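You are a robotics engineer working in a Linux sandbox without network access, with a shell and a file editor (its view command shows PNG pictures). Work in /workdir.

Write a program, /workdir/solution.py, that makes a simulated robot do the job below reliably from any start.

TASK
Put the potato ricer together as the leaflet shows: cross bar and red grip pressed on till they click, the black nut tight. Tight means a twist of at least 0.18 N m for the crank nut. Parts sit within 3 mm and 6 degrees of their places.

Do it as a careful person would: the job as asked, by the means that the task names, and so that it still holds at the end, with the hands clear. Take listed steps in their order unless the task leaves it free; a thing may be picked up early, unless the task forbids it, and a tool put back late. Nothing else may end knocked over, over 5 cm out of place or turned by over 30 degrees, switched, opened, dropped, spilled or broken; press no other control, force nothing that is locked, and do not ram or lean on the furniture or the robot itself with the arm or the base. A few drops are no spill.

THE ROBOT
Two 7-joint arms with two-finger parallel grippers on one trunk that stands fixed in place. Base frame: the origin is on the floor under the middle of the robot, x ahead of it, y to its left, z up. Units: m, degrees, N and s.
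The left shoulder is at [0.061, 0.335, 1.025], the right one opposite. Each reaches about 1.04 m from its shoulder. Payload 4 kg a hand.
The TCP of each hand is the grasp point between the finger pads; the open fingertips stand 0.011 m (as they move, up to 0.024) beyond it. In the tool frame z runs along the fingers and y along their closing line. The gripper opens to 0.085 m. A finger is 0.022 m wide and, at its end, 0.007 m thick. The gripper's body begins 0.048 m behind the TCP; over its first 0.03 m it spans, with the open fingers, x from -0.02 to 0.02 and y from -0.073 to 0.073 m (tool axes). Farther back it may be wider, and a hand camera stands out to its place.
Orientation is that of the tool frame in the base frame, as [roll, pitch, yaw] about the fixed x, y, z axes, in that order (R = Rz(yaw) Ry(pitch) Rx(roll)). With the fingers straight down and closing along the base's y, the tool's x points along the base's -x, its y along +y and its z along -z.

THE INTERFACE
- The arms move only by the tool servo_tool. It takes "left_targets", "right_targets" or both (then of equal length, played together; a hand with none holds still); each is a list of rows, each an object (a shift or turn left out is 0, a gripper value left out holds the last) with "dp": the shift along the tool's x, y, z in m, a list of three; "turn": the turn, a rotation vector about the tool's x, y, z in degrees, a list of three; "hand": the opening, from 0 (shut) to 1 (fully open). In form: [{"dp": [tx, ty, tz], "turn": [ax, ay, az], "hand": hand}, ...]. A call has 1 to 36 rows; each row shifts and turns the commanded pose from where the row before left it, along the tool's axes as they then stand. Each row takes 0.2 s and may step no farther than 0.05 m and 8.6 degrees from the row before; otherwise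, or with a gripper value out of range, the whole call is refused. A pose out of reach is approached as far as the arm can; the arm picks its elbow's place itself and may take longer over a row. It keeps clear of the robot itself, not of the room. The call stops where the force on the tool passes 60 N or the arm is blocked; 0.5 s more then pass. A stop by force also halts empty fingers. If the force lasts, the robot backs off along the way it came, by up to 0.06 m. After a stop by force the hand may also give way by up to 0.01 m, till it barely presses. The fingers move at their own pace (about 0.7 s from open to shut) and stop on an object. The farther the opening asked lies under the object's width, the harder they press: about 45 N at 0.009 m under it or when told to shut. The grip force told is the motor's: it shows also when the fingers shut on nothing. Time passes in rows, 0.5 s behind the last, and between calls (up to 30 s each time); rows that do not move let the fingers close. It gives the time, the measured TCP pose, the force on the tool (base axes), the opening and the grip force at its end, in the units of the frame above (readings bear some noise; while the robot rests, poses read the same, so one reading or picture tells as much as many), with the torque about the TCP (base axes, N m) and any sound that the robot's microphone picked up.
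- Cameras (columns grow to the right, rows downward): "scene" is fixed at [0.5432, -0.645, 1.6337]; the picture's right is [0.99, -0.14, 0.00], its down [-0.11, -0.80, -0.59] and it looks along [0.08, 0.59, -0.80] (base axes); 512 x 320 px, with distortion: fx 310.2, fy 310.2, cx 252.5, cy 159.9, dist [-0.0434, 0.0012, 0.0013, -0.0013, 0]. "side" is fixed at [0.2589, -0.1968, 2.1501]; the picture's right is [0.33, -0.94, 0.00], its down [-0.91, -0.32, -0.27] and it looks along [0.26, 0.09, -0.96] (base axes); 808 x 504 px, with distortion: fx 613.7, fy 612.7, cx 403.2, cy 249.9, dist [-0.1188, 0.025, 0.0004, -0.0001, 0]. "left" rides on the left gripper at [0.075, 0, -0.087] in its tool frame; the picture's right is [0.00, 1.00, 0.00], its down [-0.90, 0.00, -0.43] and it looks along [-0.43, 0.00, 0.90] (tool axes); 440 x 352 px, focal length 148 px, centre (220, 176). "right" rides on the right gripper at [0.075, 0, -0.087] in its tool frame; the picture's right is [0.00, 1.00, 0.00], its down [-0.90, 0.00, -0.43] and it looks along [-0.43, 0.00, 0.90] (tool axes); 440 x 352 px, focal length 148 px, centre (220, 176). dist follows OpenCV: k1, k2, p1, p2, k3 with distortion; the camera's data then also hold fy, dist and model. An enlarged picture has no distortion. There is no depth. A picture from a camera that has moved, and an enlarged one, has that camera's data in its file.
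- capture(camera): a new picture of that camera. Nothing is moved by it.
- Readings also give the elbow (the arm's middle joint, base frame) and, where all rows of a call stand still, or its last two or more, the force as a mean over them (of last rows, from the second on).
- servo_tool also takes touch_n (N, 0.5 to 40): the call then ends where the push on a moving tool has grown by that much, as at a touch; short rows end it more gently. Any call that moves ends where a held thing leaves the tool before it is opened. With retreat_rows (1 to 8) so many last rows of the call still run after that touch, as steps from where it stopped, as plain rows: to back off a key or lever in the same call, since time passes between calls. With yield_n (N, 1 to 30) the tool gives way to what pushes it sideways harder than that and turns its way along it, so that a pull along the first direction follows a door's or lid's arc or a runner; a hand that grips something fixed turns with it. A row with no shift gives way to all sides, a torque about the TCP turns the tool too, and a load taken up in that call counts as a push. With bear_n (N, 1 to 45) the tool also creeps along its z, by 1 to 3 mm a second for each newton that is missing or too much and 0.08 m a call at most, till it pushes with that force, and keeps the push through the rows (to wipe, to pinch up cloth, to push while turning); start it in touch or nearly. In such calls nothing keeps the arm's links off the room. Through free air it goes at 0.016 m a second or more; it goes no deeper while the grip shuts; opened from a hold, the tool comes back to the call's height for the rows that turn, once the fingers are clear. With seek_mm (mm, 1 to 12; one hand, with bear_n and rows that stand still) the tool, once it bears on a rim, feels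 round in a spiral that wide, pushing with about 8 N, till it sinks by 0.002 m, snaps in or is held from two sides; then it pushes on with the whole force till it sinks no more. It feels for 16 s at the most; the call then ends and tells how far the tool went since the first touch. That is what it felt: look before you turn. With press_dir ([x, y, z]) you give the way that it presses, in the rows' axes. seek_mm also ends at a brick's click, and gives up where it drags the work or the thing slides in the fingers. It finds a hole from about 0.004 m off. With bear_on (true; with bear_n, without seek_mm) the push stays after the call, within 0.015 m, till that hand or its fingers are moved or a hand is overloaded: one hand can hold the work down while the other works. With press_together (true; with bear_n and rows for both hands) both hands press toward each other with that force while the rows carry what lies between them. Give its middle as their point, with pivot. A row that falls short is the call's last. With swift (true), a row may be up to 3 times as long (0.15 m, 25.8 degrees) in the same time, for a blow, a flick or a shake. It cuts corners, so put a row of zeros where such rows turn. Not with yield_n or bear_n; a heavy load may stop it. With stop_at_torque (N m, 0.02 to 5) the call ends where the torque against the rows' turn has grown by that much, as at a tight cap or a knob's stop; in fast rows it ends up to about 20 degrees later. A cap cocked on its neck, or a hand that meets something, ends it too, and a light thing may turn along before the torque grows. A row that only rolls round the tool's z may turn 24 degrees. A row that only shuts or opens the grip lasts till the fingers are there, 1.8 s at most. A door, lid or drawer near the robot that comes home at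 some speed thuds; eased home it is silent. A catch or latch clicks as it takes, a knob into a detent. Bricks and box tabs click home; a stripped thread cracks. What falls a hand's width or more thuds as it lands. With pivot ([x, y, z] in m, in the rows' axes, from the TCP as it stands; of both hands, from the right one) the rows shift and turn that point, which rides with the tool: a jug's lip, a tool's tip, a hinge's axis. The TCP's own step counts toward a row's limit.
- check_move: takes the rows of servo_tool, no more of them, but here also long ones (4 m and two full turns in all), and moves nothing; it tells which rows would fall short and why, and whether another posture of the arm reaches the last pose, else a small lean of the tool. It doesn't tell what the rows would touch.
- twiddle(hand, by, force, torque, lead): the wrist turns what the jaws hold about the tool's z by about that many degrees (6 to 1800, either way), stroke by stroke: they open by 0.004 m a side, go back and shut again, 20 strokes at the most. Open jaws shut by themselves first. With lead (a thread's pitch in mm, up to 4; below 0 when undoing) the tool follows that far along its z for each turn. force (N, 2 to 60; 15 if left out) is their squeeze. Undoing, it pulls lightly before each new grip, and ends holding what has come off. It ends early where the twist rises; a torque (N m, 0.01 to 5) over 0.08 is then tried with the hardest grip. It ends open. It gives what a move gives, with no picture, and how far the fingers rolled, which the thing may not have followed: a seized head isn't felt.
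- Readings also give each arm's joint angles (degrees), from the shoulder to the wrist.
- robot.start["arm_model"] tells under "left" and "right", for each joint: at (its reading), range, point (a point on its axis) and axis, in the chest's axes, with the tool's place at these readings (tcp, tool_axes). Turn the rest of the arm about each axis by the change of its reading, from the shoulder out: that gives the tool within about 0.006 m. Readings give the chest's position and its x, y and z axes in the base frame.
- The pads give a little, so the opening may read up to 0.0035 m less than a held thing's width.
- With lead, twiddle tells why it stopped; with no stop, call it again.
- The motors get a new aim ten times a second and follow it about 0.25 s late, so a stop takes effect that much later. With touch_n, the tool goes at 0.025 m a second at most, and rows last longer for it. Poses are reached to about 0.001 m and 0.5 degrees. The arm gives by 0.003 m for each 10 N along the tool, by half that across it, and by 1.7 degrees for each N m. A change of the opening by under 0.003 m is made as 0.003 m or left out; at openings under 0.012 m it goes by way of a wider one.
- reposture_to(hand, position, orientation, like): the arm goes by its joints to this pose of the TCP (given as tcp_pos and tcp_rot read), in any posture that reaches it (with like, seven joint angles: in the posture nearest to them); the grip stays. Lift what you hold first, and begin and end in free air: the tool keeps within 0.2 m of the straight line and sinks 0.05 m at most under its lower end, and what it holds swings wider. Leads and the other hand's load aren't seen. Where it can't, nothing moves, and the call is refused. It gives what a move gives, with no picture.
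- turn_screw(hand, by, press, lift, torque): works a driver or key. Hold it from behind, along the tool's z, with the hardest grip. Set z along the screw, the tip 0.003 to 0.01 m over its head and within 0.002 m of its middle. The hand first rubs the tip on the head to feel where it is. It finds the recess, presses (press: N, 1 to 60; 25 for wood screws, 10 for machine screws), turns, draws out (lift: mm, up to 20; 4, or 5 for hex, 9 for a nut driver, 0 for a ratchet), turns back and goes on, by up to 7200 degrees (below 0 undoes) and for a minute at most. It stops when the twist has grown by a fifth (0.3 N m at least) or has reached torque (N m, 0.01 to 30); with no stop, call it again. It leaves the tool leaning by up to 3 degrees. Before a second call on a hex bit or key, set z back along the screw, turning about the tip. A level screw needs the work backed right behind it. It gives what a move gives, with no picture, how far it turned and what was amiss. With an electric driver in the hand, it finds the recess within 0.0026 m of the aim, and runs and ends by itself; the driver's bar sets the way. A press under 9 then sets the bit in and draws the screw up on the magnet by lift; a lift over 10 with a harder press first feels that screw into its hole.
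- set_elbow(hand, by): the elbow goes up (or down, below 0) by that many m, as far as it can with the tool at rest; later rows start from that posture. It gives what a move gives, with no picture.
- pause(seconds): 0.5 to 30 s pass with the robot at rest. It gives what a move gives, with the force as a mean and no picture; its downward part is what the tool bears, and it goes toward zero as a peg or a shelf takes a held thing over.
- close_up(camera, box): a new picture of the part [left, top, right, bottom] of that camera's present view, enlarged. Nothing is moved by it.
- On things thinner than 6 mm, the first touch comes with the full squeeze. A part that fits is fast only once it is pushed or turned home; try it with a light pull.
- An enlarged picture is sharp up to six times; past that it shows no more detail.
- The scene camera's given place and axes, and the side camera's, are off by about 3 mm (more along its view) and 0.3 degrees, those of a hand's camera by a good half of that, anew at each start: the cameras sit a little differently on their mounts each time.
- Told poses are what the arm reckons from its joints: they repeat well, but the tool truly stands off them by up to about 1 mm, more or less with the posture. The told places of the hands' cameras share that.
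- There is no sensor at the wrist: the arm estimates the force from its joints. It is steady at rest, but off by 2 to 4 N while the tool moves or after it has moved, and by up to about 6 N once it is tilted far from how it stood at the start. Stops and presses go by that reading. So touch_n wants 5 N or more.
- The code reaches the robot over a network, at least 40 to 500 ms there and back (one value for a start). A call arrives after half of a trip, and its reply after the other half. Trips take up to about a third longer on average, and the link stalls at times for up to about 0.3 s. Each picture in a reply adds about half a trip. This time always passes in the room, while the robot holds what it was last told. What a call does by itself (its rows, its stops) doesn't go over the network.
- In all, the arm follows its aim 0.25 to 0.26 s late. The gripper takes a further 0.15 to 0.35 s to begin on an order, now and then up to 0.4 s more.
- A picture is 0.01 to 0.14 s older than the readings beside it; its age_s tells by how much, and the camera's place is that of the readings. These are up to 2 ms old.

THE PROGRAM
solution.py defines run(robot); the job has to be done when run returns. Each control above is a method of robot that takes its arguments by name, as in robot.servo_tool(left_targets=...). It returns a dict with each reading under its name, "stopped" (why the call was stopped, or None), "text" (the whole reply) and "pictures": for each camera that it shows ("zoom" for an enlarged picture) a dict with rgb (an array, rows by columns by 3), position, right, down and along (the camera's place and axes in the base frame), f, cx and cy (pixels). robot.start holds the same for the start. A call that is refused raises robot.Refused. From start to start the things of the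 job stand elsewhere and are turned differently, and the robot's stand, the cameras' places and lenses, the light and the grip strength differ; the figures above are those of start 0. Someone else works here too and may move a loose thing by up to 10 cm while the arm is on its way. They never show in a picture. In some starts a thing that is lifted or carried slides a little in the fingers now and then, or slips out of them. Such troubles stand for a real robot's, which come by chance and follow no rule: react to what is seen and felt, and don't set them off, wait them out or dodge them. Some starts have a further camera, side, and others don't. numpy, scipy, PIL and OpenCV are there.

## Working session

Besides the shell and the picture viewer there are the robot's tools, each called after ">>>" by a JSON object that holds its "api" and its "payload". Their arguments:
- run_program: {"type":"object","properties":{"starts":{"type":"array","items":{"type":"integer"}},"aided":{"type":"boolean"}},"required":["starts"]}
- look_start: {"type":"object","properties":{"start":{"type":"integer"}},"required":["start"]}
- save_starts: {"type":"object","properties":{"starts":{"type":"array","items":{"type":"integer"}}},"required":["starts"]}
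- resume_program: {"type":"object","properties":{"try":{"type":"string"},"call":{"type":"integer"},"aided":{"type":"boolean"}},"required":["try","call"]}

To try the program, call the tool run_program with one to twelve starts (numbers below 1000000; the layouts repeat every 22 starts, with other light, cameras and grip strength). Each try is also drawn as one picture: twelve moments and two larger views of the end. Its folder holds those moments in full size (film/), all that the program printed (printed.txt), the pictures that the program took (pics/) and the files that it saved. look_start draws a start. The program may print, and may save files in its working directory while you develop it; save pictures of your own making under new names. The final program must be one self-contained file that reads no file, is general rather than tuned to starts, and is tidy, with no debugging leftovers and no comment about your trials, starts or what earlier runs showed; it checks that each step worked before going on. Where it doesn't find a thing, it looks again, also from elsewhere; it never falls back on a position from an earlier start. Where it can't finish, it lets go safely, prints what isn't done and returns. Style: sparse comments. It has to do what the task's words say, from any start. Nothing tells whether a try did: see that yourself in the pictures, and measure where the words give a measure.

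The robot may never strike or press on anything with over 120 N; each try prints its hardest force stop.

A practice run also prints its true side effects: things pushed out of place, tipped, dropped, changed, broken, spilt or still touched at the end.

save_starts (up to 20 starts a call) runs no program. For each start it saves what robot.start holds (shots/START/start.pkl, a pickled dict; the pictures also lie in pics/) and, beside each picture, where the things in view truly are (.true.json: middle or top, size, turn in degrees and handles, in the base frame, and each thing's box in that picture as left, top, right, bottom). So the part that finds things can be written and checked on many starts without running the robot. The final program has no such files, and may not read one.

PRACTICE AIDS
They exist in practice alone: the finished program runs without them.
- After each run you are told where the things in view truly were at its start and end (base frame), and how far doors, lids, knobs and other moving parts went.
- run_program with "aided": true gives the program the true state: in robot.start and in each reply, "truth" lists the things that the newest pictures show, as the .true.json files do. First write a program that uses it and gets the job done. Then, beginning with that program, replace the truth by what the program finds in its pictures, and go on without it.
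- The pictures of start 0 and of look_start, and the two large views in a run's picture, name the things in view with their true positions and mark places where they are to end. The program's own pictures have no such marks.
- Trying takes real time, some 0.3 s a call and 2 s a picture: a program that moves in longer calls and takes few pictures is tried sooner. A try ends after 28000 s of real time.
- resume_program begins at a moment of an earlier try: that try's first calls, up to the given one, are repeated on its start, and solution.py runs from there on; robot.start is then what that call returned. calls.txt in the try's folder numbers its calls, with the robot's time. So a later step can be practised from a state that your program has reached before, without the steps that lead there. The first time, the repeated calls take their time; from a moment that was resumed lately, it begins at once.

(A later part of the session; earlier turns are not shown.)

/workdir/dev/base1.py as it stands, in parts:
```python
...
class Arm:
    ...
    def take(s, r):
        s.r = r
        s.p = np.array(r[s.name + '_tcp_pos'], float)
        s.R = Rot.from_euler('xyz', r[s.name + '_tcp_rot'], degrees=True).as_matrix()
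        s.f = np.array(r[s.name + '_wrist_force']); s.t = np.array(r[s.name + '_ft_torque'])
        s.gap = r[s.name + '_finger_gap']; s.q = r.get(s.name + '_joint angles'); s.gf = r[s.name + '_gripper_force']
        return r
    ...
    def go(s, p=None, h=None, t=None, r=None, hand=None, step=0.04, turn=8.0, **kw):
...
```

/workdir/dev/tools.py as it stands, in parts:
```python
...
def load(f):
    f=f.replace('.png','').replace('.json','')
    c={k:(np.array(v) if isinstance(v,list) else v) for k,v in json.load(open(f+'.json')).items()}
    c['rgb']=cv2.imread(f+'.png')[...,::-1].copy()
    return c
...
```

View /workdir/dev/m.png

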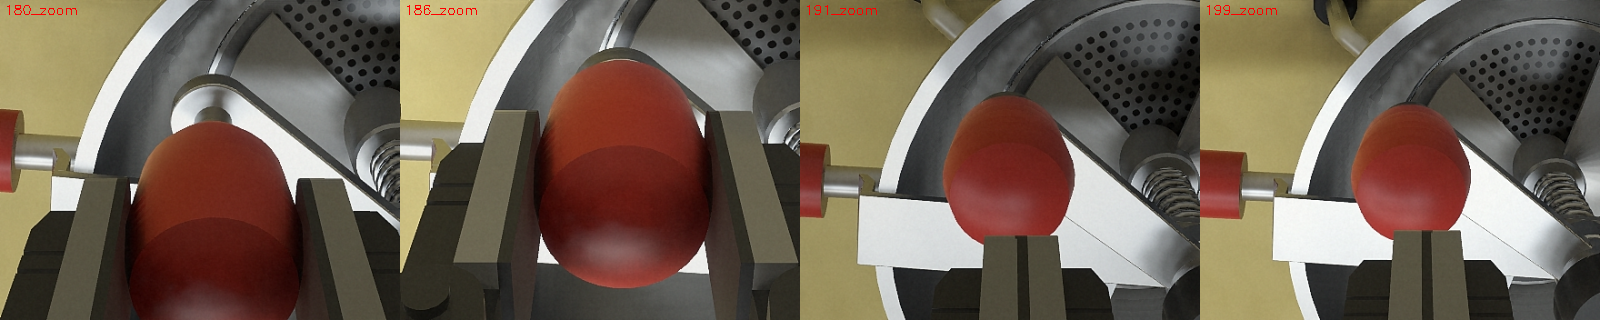

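```bash
cd /workdir; ls; ls dev; ls runs; cat dev/base1.py; cat dev/tools.py; cat dev/mont.py
```

```text
dev
pics
runs
shots
solution.py
start0
base0.py
base1.py
e1.py
e10.py
e11.py
e2.py
e3.py
e4.py
e5.py
e6.py
e7.py
e8.py
e9.py
m.png
mont.py
tools.py
z.sh
003_start0
004_start13
005_start7
006_start7
007_start7
008_start7
009_start7
010_start7
011_start7
012_start7
013_start7
014_start7
015_start7
016_start7
017_start7
018_start0
018_start16
018_start6
018_start7
import numpy as np, cv2, pickle
from scipy.spatial.transform import Rotation as Rot
np.set_printoptions(precision=4, suppress=True, linewidth=170)
CAM_P = np.array([0.075, 0, -0.087]); Z = np.array([0, 0, 1.0]); TABLE = 0.74
def unit(a): return np.array([np.cos(np.radians(a)), np.sin(np.radians(a)), 0])
def wrap(a, period=360): return (a + period / 2) % period - period / 2
def frame(h, t=0.0, r=0.0):
    return Rot.from_euler('ZYX', [h, -t, 180 + r], degrees=True).as_matrix()
def angles(R, near):
    h, t, r = Rot.from_matrix(R).as_euler('ZYX', degrees=True)
    return np.array([near + wrap(h - near), -t, wrap(r - 180)])
def project(c, P):
    d = np.asarray(P, float) - c['position']
    z = d @ c['along']
    return np.stack([c['cx'] + c['f'] * (d @ c['right']) / z, c['cy'] + c['f'] * (d @ c['down']) / z], -1)
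def truth(r):
    T = {t['name'].split()[-1]: t for t in r['truth']}
    if 'bowl' in T:
        b = T['bowl']; b['axis'] = np.array(b['centre']) + 0.0497 * unit(b['yaw']) + 0.0083 * unit(b['yaw'] + 90)
    return T
class Arm:
    def __init__(s, robot, name):
        s.robot, s.name = robot, name
        s.take(robot.start)
        sh = np.array([0.06, 0.335 if name == 'left' else -0.335])
        az = np.degrees(np.arctan2(s.p[1] - sh[1], s.p[0] - sh[0]))
        s.aim_p, s.aim_a = s.p.copy(), angles(s.R, az)
    def take(s, r):
        s.r = r
        s.p = np.array(r[s.name + '_tcp_pos'], float)
        s.R = Rot.from_euler('xyz', r[s.name + '_tcp_rot'], degrees=True).as_matrix()
        s.f = np.array(r[s.name + '_wrist_force']); s.t = np.array(r[s.name + '_ft_torque'])
        s.gap = r[s.name + '_finger_gap']; s.q = r.get(s.name + '_joint angles'); s.gf = r[s.name + '_gripper_force']
        return r
    def sync(s):
        s.aim_p, s.aim_a = s.p.copy(), angles(s.R, s.aim_a[0])
    def st(s, tag=''):
        extra = [l for l in s.r['text'].split('\n') if not l.startswith(('left', 'right', 'chest', 'time_s'))]
        print(tag, s.name[0], s.r['time_s'], s.p, angles(s.R, s.aim_a[0]).round(1), 'f', s.f, 'tq', s.t, 'gap', s.gap, s.gf, ' | '.join(extra)[:330].replace('the force on the tool changed by as much as was asked; the commanded pose now lies on the row\'s line, as far along as the tool got', 'touch'))
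    def rows(s, p, a, step=0.04, turn=8.0, hand=None):
        n = int(max(1, np.ceil(np.linalg.norm(p - s.aim_p) / step), np.ceil(np.linalg.norm(a - s.aim_a) / turn)))
        out = []
        for i in range(n):
            R0, R1 = frame(*(s.aim_a + (a - s.aim_a) * i / n)), frame(*(s.aim_a + (a - s.aim_a) * (i + 1) / n))
            row = {'dp': (R0.T @ (p - s.aim_p) / n).tolist(), 'turn': Rot.from_matrix(R0.T @ R1).as_rotvec(degrees=True).tolist()}
            if hand is not None: row['hand'] = float(hand)
            out.append(row)
        return out
    def play(s, rows, **kw):
        for i in range(0, len(rows), 36):
            r = s.take(s.robot.servo_tool(**{s.name + '_targets': rows[i:i + 36]}, **kw))
            if r['stopped']: break
        if r['stopped'] or set(kw) - {'touch_n'}: s.sync()
        return r
    def go(s, p=None, h=None, t=None, r=None, hand=None, step=0.04, turn=8.0, **kw):
        p = s.aim_p if p is None else np.array(p, float)
        a = np.array([o if v is None else v for v, o in zip((h, t, r), s.aim_a)], float)
        rows = s.rows(p, a, step, turn, hand)
        s.aim_p, s.aim_a = p.copy(), a
        r = s.play(rows, **kw)
        if not r['stopped'] and not kw and s.f[2] < 6 and (np.linalg.norm(s.p - p) > 0.0015 or np.abs(angles(s.R, a[0]) - a).max() > 0.5):
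            s.sync(); rows = s.rows(p, a); s.aim_p, s.aim_a = p.copy(), a; r = s.play(rows)
        if r['stopped'] and 'touch_n' not in kw or (not r['stopped'] and np.linalg.norm(s.p - p) > 0.003): s.st(f'!! go {p}')
        return r
    def by(s, d, **kw): return s.go(s.aim_p + d, **kw)
    def jaws(s, gap): s.play([{'hand': float(np.clip(gap / 0.085, 0, 1))}])
    def cam(s):
        return dict(position=s.p + s.R @ CAM_P, right=s.R @ [0, 1, 0], down=s.R @ [-0.9032, 0, -0.4292], along=s.R @ [-0.4292, 0, 0.9032], f=148.2, cx=220., cy=176.)
    def zoom(s, P, radius):
        c = s.cam(); u = project(c, P); h = max(30, c['f'] * radius / ((np.array(P) - c['position']) @ c['along']))
        h = min(h, 175); w = h * 1.25
        x = np.clip(u[0], w, 440 - w); y = np.clip(u[1], h, 352 - h)
        s.zr = s.robot.close_up(camera=s.name, box=[float(x - w), float(y - h), float(x + w), float(y + h)])
        return s.zr['pictures']['zoom']
    def tell(s, *names):
        T = truth(s.zr)
        for n in names: print('   T', n, T[n].get('axis', T[n]['centre']), T[n]['yaw'], T[n]['tilt'], T[n]['foot_top_z']) if n in T else print('   T', n, 'unseen')
def at(xy, z): return np.array([xy[0], xy[1], z])
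import json, cv2, numpy as np, glob
def load(f):
    f=f.replace('.png','').replace('.json','')
    c={k:(np.array(v) if isinstance(v,list) else v) for k,v in json.load(open(f+'.json')).items()}
    c['rgb']=cv2.imread(f+'.png')[...,::-1].copy()
    return c
def proj(c,P):
    d=np.asarray(P,float)-c['position']; z=d@c['along']
    return np.stack([c['cx']+c['f']*(d@c['right'])/z, c['cy']+c['f']*(d@c['down'])/z],-1)
def ortho(c,O,U,V,ur,vr,s=8,grid=5):
    u=np.arange(ur[0]*s,ur[1]*s)/s; v=np.arange(vr[1]*s,vr[0]*s,-1)/s
    P=np.array(O)+u[None,:,None]*np.array(U)*1e-3+v[:,None,None]*np.array(V)*1e-3
    m=proj(c,P).astype(np.float32)-0.5
    im=cv2.remap(c['rgb'][...,::-1],m[...,0],m[...,1],cv2.INTER_CUBIC)
    o=im.copy()
    for a in range(int(np.ceil(ur[0]/grid))*grid,ur[1],grid):
        x=int((a-ur[0])*s); cv2.line(o,(x,0),(x,o.shape[0]),(255,0,0),1)
        if a%(2*grid)==0: cv2.putText(im,str(a),(x+1,10),0,0.35,(0,0,255),1);cv2.putText(o,str(a),(x+1,10),0,0.35,(0,0,255),1)
    for a in range(int(np.ceil(vr[0]/grid))*grid,vr[1],grid):
        y=int((vr[1]-a)*s); cv2.line(o,(0,y),(o.shape[1],y),(255,0,0),1); cv2.putText(im,str(a),(0,y-1),0,0.35,(0,0,255),1);cv2.putText(o,str(a),(0,y-1),0,0.35,(0,0,255),1)
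    return cv2.addWeighted(im,0.7,o,0.3,0)
def side(c,O,ur,vr,s=8,yaw=None,grid=5):
    d=np.array(O)-c['position']; d[2]=0; d/=np.linalg.norm(d)
    U=np.array([d[1],-d[0],0]) if yaw is None else np.array([np.cos(np.radians(yaw)),np.sin(np.radians(yaw)),0])
    return ortho(c,O,U,[0,0,1],ur,vr,s,grid)
def row(ims):
    H=max(m.shape[0] for m in ims)
    return np.hstack([np.pad(m,((0,H-m.shape[0]),(0,4),(0,0))) for m in ims])
def col(ims):
    W=max(m.shape[1] for m in ims)
    return np.vstack([np.pad(m,((0,4),(0,W-m.shape[1]),(0,0))) for m in ims])
def last(): return sorted(glob.glob('/workdir/runs/*'))[-1]
def show(im): cv2.imwrite('/workdir/dev/m.png',im)
import sys, cv2, numpy as np
def mont(files, out, cols=3, w=None):
    ims=[cv2.imread(f) for f in files]
    W=w or max(m.shape[1] for m in ims); H=max(int(m.shape[0]*W/m.shape[1]) for m in ims)
    o=[]
    for f,m in zip(files,ims):
        m=cv2.resize(m,(W,int(m.shape[0]*W/m.shape[1])),interpolation=cv2.INTER_AREA if W<m.shape[1] else cv2.INTER_CUBIC)
        c=np.zeros((H,W,3),np.uint8); c[:m.shape[0]]=m
        cv2.putText(c,f.split('/')[-1][:-4],(4,14),0,0.45,(0,0,255),1); o.append(c)
    while len(o)%cols: o.append(np.zeros_like(o[0]))
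    cv2.imwrite(out,np.vstack([np.hstack(o[i:i+cols]) for i in range(0,len(o),cols)]))
if __name__=='__main__':
    mont(sys.argv[3:], '/workdir/dev/m.png', int(sys.argv[1]), int(sys.argv[2]) or None)
```

```bash
cd /workdir; cat dev/e11.py; ls runs/018_start7 runs/018_start7/pics | head -60; cat shots/0/pics/*scene.true.json | head -c 3000
```

```text
def run(robot):
    L, R = Arm(robot, 'left'), Arm(robot, 'right')
    T = truth(robot.start); B = T['bowl']['axis']; log = []
    def snap(A, tag, box):
        r = robot.close_up(camera=A.name, box=box)
        log.append(dict(tag=tag, arm=A.name, cam=r['pictures']['zoom'], p=A.p, R=A.R, gap=A.gap, q=A.q, truth=r['truth']))
    def look(A, tag, P, rad):
        c = A.zoom(P, rad); log.append(dict(tag=tag, arm=A.name, cam=c, p=A.p, R=A.R, gap=A.gap, q=A.q, truth=A.zr['truth']))
    for A, s in ((L, 1), (R, -1)):
        A.go([0.60, 0.27 * s, 1.05], h=0, t=8, r=0)
    for A, s in ((L, 1), (R, -1)):
        snap(A, 'survey', [50, 8, 280, 192]); snap(A, 'survey', [160, 8, 390, 192])
    R.go([0.5, -0.45, 1.0])
    for A, s in ((L, 1), (R, -1)):
        A.go([0.60, 0.36 * s, 0.90], h=0, t=0)
        snap(A, 'open', [145, 165, 295, 285]); snap(A, 'mid', [105, 8, 335, 192])
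        A.go([0.60, 0.36 * s, 0.94])
        for h, t, dx in ((-30 * s, 20, 0.0), (-120 * s, 0, 0.07), (60 * s, 0, 0.07), (150 * s, -20, 0.0)):
            A.go(at(B + dx * unit(150 * s), 0.93), h=h, t=t); look(A, 'rim', at(B, 0.844), 0.1)
        A.go([0.5, 0.45 * s, 1.0])
    pickle.dump(log, open('log.pkl', 'wb'))
runs/018_start7:
calls.txt
film
film.png
log.pkl
pics
printed.txt
solution.py

runs/018_start7/pics:
000_left.json
000_left.png
000_right.json
000_right.png
000_scene.json
000_scene.png
000_side.json
000_side.png
005_zoom.json
005_zoom.png
006_zoom.json
006_zoom.png
007_zoom.json
007_zoom.png
008_zoom.json
008_zoom.png
011_zoom.json
011_zoom.png
012_zoom.json
012_zoom.png
016_zoom.json
016_zoom.png
019_zoom.json
019_zoom.png
022_zoom.json
022_zoom.png
024_zoom.json
024_zoom.png
028_zoom.json
028_zoom.png
029_zoom.json
029_zoom.png
033_zoom.json
033_zoom.png
035_zoom.json
035_zoom.png
038_zoom.json
038_zoom.png
040_zoom.json
040_zoom.png
{"time_s": 0.0, "things": [{"name": "ricer bowl", "centre": [0.708, -0.015, 0.792], "size": [0.291, 0.201, 0.104], "yaw": -110.0, "tilt": 0, "foot_top_z": [0.74, 0.844], "box": [244, 117, 306, 203]}, {"name": "sieve disc", "centre": [0.586, -0.351, 0.751], "size": [0.118, 0.118, 0.023], "yaw": -89.0, "tilt": 0, "foot_top_z": [0.74, 0.763], "box": [234, 242, 275, 284]}, {"name": "pressing paddle", "centre": [0.76, -0.286, 0.794], "size": [0.106, 0.106, 0.109], "yaw": -72.0, "tilt": 0, "foot_top_z": [0.74, 0.849], "box": [290, 216, 325, 248]}, {"name": "coil spring", "centre": [0.763, -0.391, 0.76], "size": [0.017, 0.017, 0.041], "yaw": 9.0, "tilt": 0, "foot_top_z": [0.74, 0.781], "box": [314, 260, 322, 270]}, {"name": "crank arm", "centre": [0.67, 0.269, 0.754], "size": [0.09, 0.022, 0.028], "yaw": 75.0, "tilt": 0, "foot_top_z":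 [0.74, 0.768], "box": [250, 97, 257, 117]}, {"name": "cross bar", "centre": [0.66, 0.058, 0.752], "size": [0.196, 0.022, 0.024], "yaw": -92.0, "tilt": 0, "foot_top_z": [0.74, 0.764], "box": [253, 127, 265, 171]}, {"name": "crank nut", "centre": [0.527, -0.137, 0.749], "size": [0.03, 0.03, 0.018], "yaw": 153.0, "tilt": 0, "foot_top_z": [0.74, 0.758], "box": [222, 194, 232, 204]}, {"name": "crank grip", "centre": [0.884, 0.233, 0.753], "size": [0.028, 0.028, 0.039], "yaw": 33.0, "tilt": 85, "foot_top_z": [0.738, 0.769], "box": [302, 104, 312, 113]}]}
```

```bash
cd /workdir; python dev/mont.py 4 440 runs/018_start0/pics/0{05,06,07,08,11,12,16,19,22,24,28,29,33,35,38,40}_zoom.png; cat runs/018_start0/pics/011_zoom.json; cat runs/018_start0/pics/000_left.json
```

```text
{"position": [0.6761, 0.3593, 0.9878], "right": [-0.0033, -1.0, -0.0023], "down": [-0.9022, 0.002, 0.4313], "along": [-0.4313, 0.0035, -0.9022], "f": 434.8, "cx": 220.0, "cy": 32.3, "age_s": 0.023}{"position": [0.3664, 0.1333, 1.2042], "right": [0.0001, 1.0, 0.0001], "down": [0.9032, -0.0002, 0.4292], "along": [0.4292, 0.0, -0.9032], "f": 148.2, "cx": 220.0, "cy": 176.0, "age_s": 0.023}[ WARN:0@0.055] global loadsave.cpp:275 findDecoder imread_('runs/018_start0/pics/028_zoom.png'): can't open/read file: check file path/integrity
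[ WARN:0@0.061] global loadsave.cpp:275 findDecoder imread_('runs/018_start0/pics/033_zoom.png'): can't open/read file: check file path/integrity
[ WARN:0@0.061] global loadsave.cpp:275 findDecoder imread_('runs/018_start0/pics/035_zoom.png'): can't open/read file: check file path/integrity
[ WARN:0@0.061] global loadsave.cpp:275 findDecoder imread_('runs/018_start0/pics/038_zoom.png'): can't open/read file: check file path/integrity
[ WARN:0@0.061] global loadsave.cpp:275 findDecoder imread_('runs/018_start0/pics/040_zoom.png'): can't open/read file: check file path/integrity
Traceback (most recent call last):
  File "/workdir/dev/mont.py", line 13, in <module>
    mont(sys.argv[3:], '/workdir/dev/m.png', int(sys.argv[1]), int(sys.argv[2]) or None)
    ~~~~^^^^^^^^^^^^^^^^^^^^^^^^^^^^^^^^^^^^^^^^^^^^^^^^^^^^^^^^^^^^^^^^^^^^^^^^^^^^^^^^
  File "/workdir/dev/mont.py", line 4, in mont
    W=w or max(m.shape[1] for m in ims); H=max(int(m.shape[0]*W/m.shape[1]) for m in ims)
                                           ~~~^^^^^^^^^^^^^^^^^^^^^^^^^^^^^^^^^^^^^^^^^^^
  File "/workdir/dev/mont.py", line 4, in <genexpr>
    W=w or max(m.shape[1] for m in ims); H=max(int(m.shape[0]*W/m.shape[1]) for m in ims)
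                                                   ^^^^^^^
AttributeError: 'NoneType' object has no attribute 'shape'
```

View /workdir/dev/m.png

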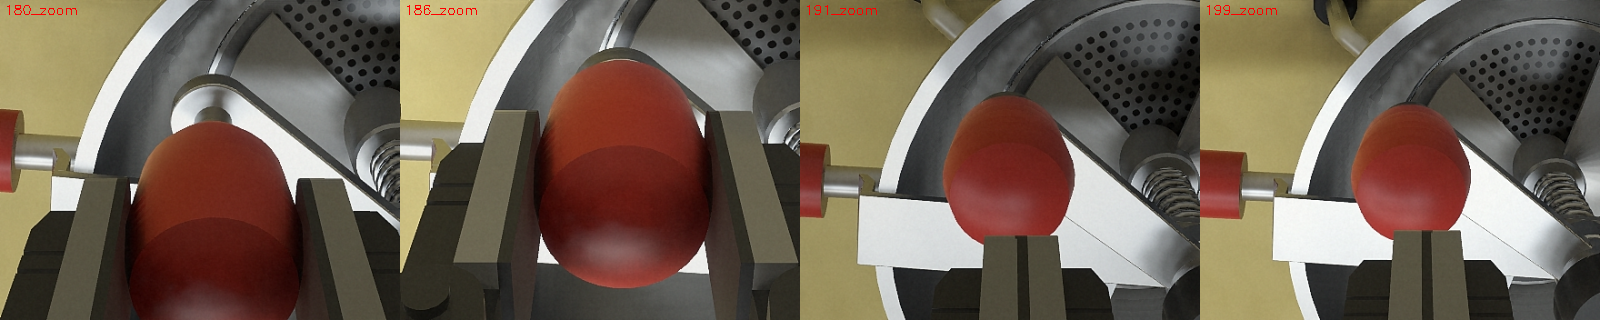

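```bash
cd /workdir; python dev/mont.py 4 440 runs/018_start0/pics/*_zoom.png; cat runs/018_start0/printed.txt
```

```text
(no output)
```

View /workdir/dev/m.png

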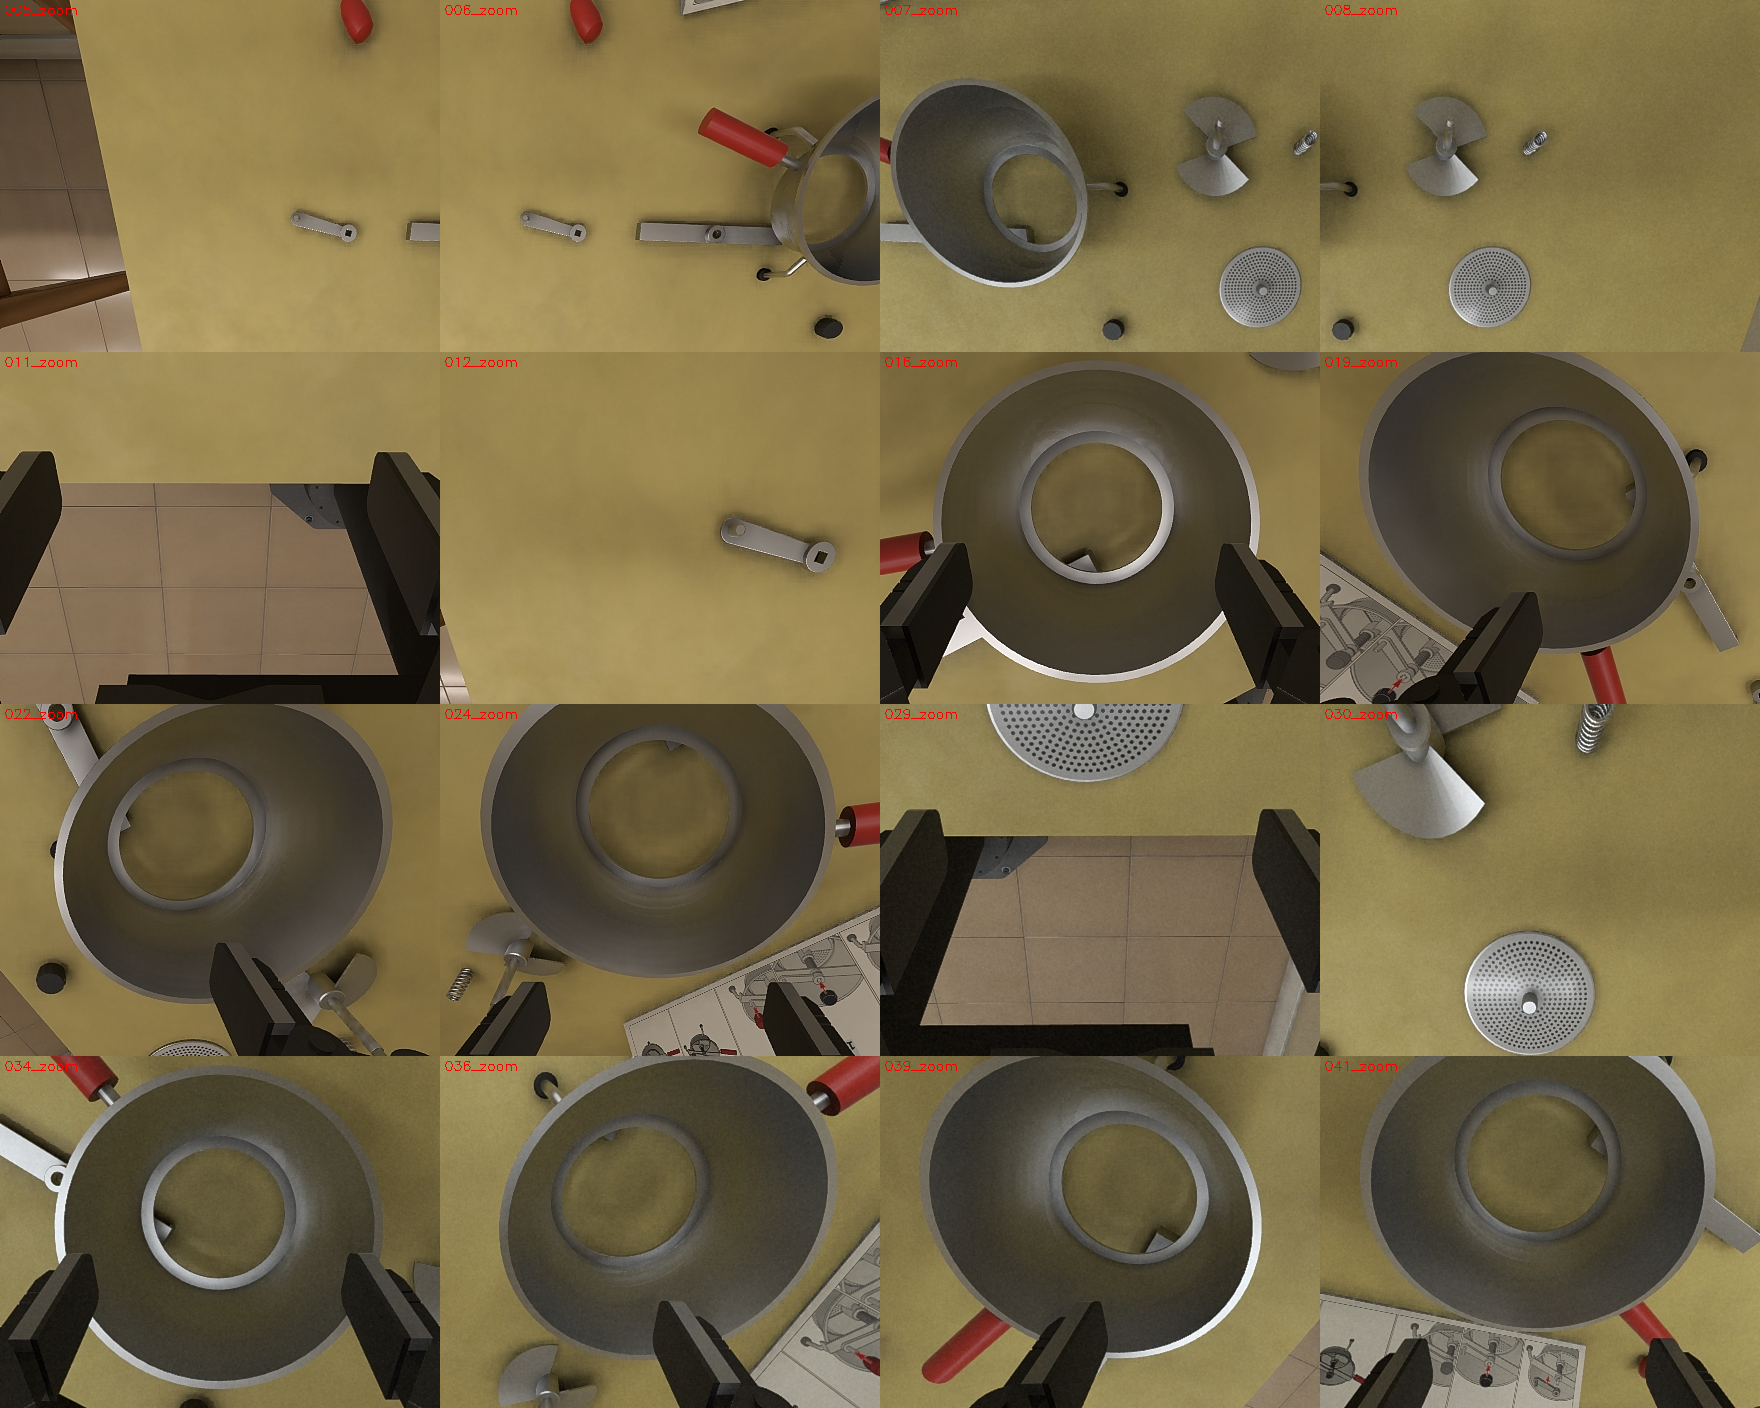

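```bash
cd /workdir; cat > dev/lay.py <<'E'
import json,glob,numpy as np
def layout(s):
    T={}
    for f in glob.glob(f'/workdir/shots/{s}/pics/*.true.json'):
        for t in json.load(open(f))['things']: T[t['name'].split()[-1]]=t
    b=T['bowl']; a=np.radians(b['yaw'])
    b['axis']=np.array(b['centre'])+0.0497*np.array([np.cos(a),np.sin(a),0])+0.0083*np.array([-np.sin(a),np.cos(a),0])
    return T
if __name__=='__main__':
    for s in range(24):
        T=layout(s); o=f'{s:2d} '
        for n in 'bowl disc paddle spring nut bar arm grip'.split():
            t=T.get(n)
            if not t: o+=n[:2]+' -- | '; continue
            c=t.get('axis',t['centre']); o+=f"{n[:2]} {c[0]*100:.0f} {c[1]*100:3.0f}"+(f" {t['yaw']:4.0f}" if n in('bowl','bar','arm','grip') else '')+' | '
        print(o)
    print([layout(s).get('leaflet') for s in (0,1,2)])
E
python dev/lay.py; python dev/mont.py 2 800 shots/0/pics/*scene.png shots/8/pics/*scene.png shots/0/pics/*side.png shots/15/pics/*scene.png
```

```text
 0 bo 70  -6 -110 | di 59 -35 | pa 76 -29 | sp 76 -39 | nu 53 -14 | ba 66   6  -92 | ar 67  27   75 | gr 88  23   33 | 
 1 bo 65   7  -95 | di 61 -13 | pa 72 -30 | sp 52 -31 | nu 75 -18 | ba 55  30  -84 | ar 68  50    4 | gr 87  32  -24 | 
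 2 bo 65  -8  -95 | di 57 -27 | pa 76 -34 | sp 52 -39 | nu 68 -52 | ba 82   6  104 | ar 75  24   89 | gr 65  18 -172 | 
 3 bo 67   0   86 | di 54 -30 | pa 74 -30 | sp 54 -42 | nu 67 -44 | ba 63  28   79 | ar 73  25  108 | gr 83  12   -7 | 
 4 bo 67   0  -90 | di 61 -25 | pa 78 -38 | sp 63 -34 | nu 72 -16 | ba 52  22   82 | ar 75  35 -145 | gr 83  -0 -102 | 
 5 bo 67  -5  -87 | di 56 -28 | pa 72 -27 | sp 67 -41 | nu 81 -11 | ba 62  21  -14 | ar 74  33 -139 | gr 57  32  -87 | 
 6 bo 66  -0  -85 | di 55 -35 | pa 64 -19 | sp 79 -28 | nu 50 -16 | ba 58  14  -97 | ar 70  33  172 | gr 82   8  -98 | 
 7 bo 63   2  -91 | di 62 -46 | pa 75 -24 | sp 63 -18 | nu 78  -6 | ba 60  27  -98 | ar 75  30   69 | gr 54  30  128 | 
 8 bo 73  -9   -9 | di 75 -50 | pa 75 -29 | sp 64 -29 | nu 67 -39 | ba 62  18  -14 | ar 75  30   99 | gr 84  12  130 | 
 9 bo 66   7  -88 | di 60 -13 | pa 76 -16 | sp 52  -1 | nu 68 -30 | ba 51  20   89 | ar 67  35  -15 | gr 82  24  -12 | 
10 bo 67   5  -90 | di 56 -16 | pa 75 -14 | sp 60 -27 | nu 74 -35 | ba 53  14   88 | ar 58  28  172 | gr 86  21  115 | 
11 bo 71   1    0 | di 67 -18 | pa 83 -22 | sp 74 -37 | nu 59 -33 | ba 62  29  -77 | ar 76  20  137 | gr 78  37 -172 | 
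12 bo 66   0  -90 | di 63 -22 | pa 78 -28 | sp 85 -40 | nu 62 -38 | ba 62  33  107 | ar 73  28   11 | gr 78  40  153 | 
13 bo 70  11  -84 | di 68 -13 | pa 77 -31 | sp 55 -12 | nu 54 -17 | ba 63  48   77 | ar 53  22   96 | gr 81  38  177 | 
14 bo 68   7  -88 | di 56 -15 | pa 73 -25 | sp 60 -36 | nu 62 -28 | ba 56  40  114 | ar 85  38    8 | gr 67  46   30 | 
15 bo 66  -2  180 | di 58 -22 | pa 74 -18 | sp 67 -36 | nu 57 -33 | ba 67  14  173 | ar 71  28  -29 | gr 66  39 -137 | 
16 bo 63  -6  -95 | di 60 -38 | pa 77 -34 | sp 58 -20 | nu 78  -1 | ba 62  10  -80 | ar 72  40   71 | gr 72  22   18 | 
17 bo 68   7  -97 | di 63 -14 | pa 57 -32 | sp 80 -31 | nu 50  -7 | ba 66  26  -50 | ar 52  31   88 | gr 64  42  132 | 
18 bo 70   5 -110 | di 56 -18 | pa 83 -19 | sp 73 -19 | nu 68 -34 | ba 61  39 -105 | ar 70  37   71 | gr 52  19 -134 | 
19 bo 69   2  -92 | di 55 -19 | pa 83 -22 | sp 71 -26 | nu 72 -19 | ba 54  12   84 | ar 64  30 -160 | gr 55  34  -38 | 
20 bo 67  -1  -84 | di 55 -21 | pa 72 -31 | sp 50   2 | nu 62 -36 | ba 81  27  -92 | ar 74  41 -177 | gr 73  29  179 | 
21 bo 64 -13  -97 | di 56 -35 | pa 75 -35 | sp 56 -48 | nu 73 -48 | ba 72  32  -92 | ar 60  14   90 | gr 73  12  -76 | 
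22 bo 70  -6 -110 | di 59 -35 | pa 76 -29 | sp 76 -39 | nu 53 -14 | ba 66   6  -92 | ar 67  27   75 | gr 88  23   33 | 
23 bo 65   7  -95 | di 61 -13 | pa 72 -30 | sp 52 -31 | nu 75 -18 | ba 55  30  -84 | ar 68  50    4 | gr 87  32  -24 | 
[None, None, None]
```

View /workdir/dev/m.png

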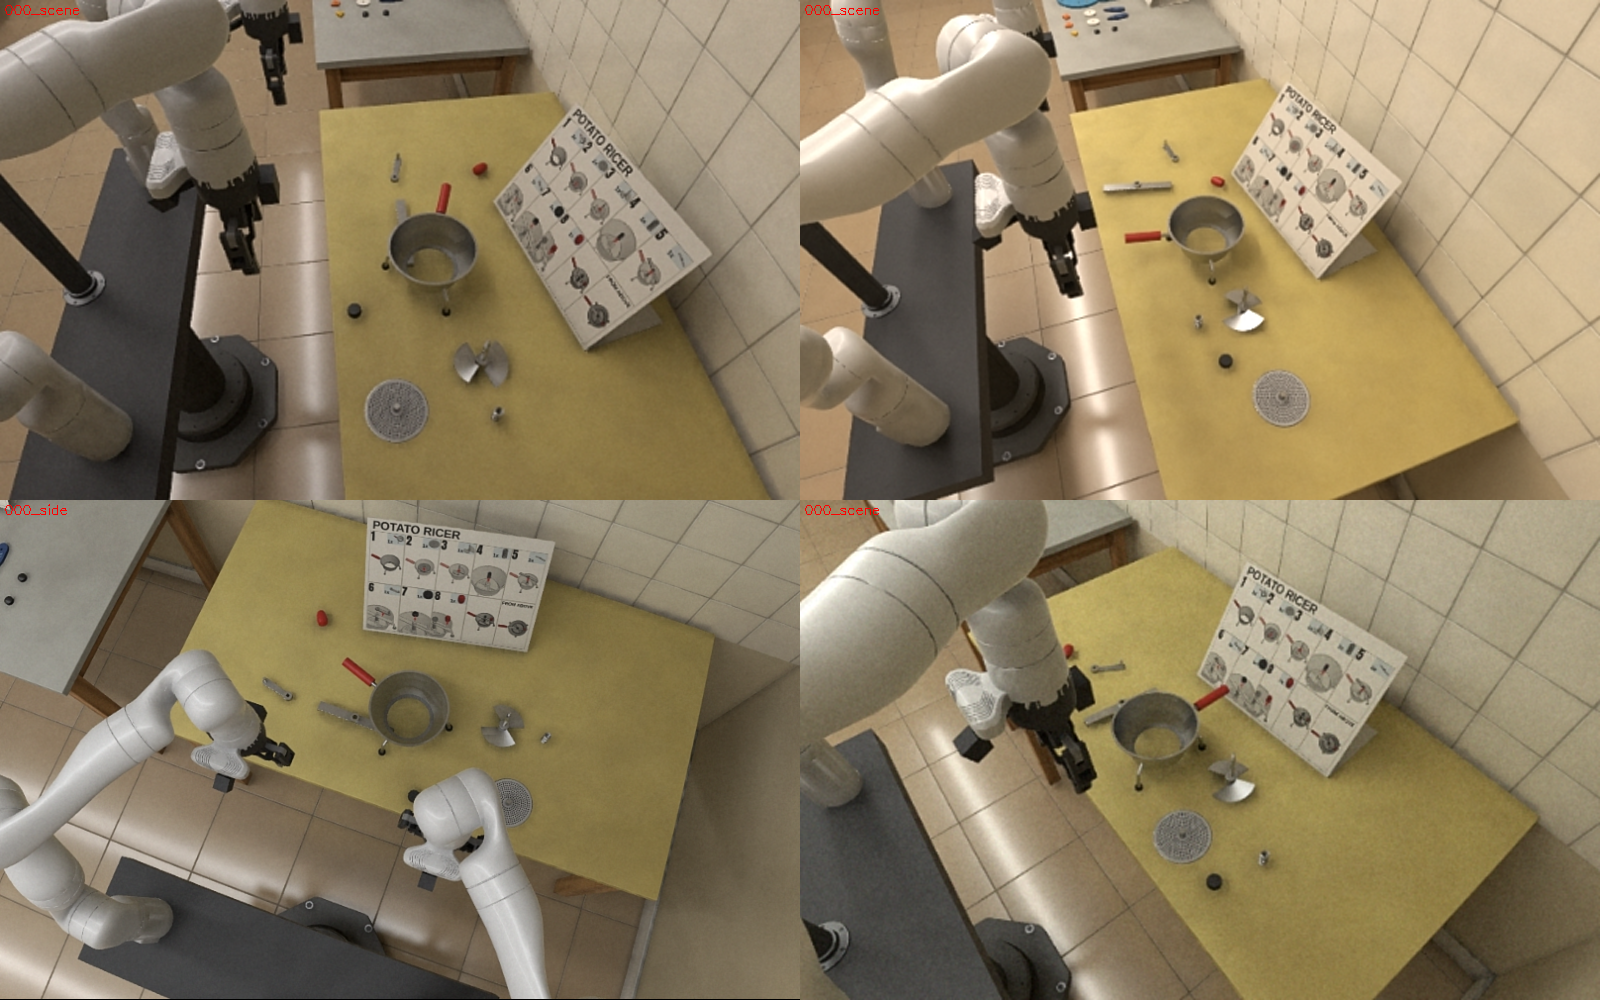

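```bash
cd /workdir; cat > dev/e12.py <<'E'
def run(robot):
    L, R = Arm(robot, 'left'), Arm(robot, 'right')
    log = []
    def snap(A, tag, box):
        r = robot.close_up(camera=A.name, box=box); A.take(r) if A.name + '_tcp_pos' in r else None
        log.append(dict(tag=tag, arm=A.name, cam=r['pictures']['zoom'], p=A.p, R=A.R, gap=A.gap, q=A.q, truth=r['truth']))
    for A, s in ((L, 1), (R, -1)):
        A.go([0.70, 0.35 * s, 1.08], h=0, t=22, r=0)
        snap(A, 'open', [145, 165, 295, 285]); snap(A, 'far', [95 + 70 * s, 20, 345 + 70 * s, 220])
        A.go([0.55, 0.35 * s, 1.08])
        snap(A, 'side', [95, 20, 345, 220]); snap(A, 'centre', [95 + 95 * s, 20, 345 + 95 * s, 220])
    pickle.dump(log, open('log.pkl', 'wb'))
E
cat dev/base1.py dev/e12.py > solution.py
```

```text
(no output)
```

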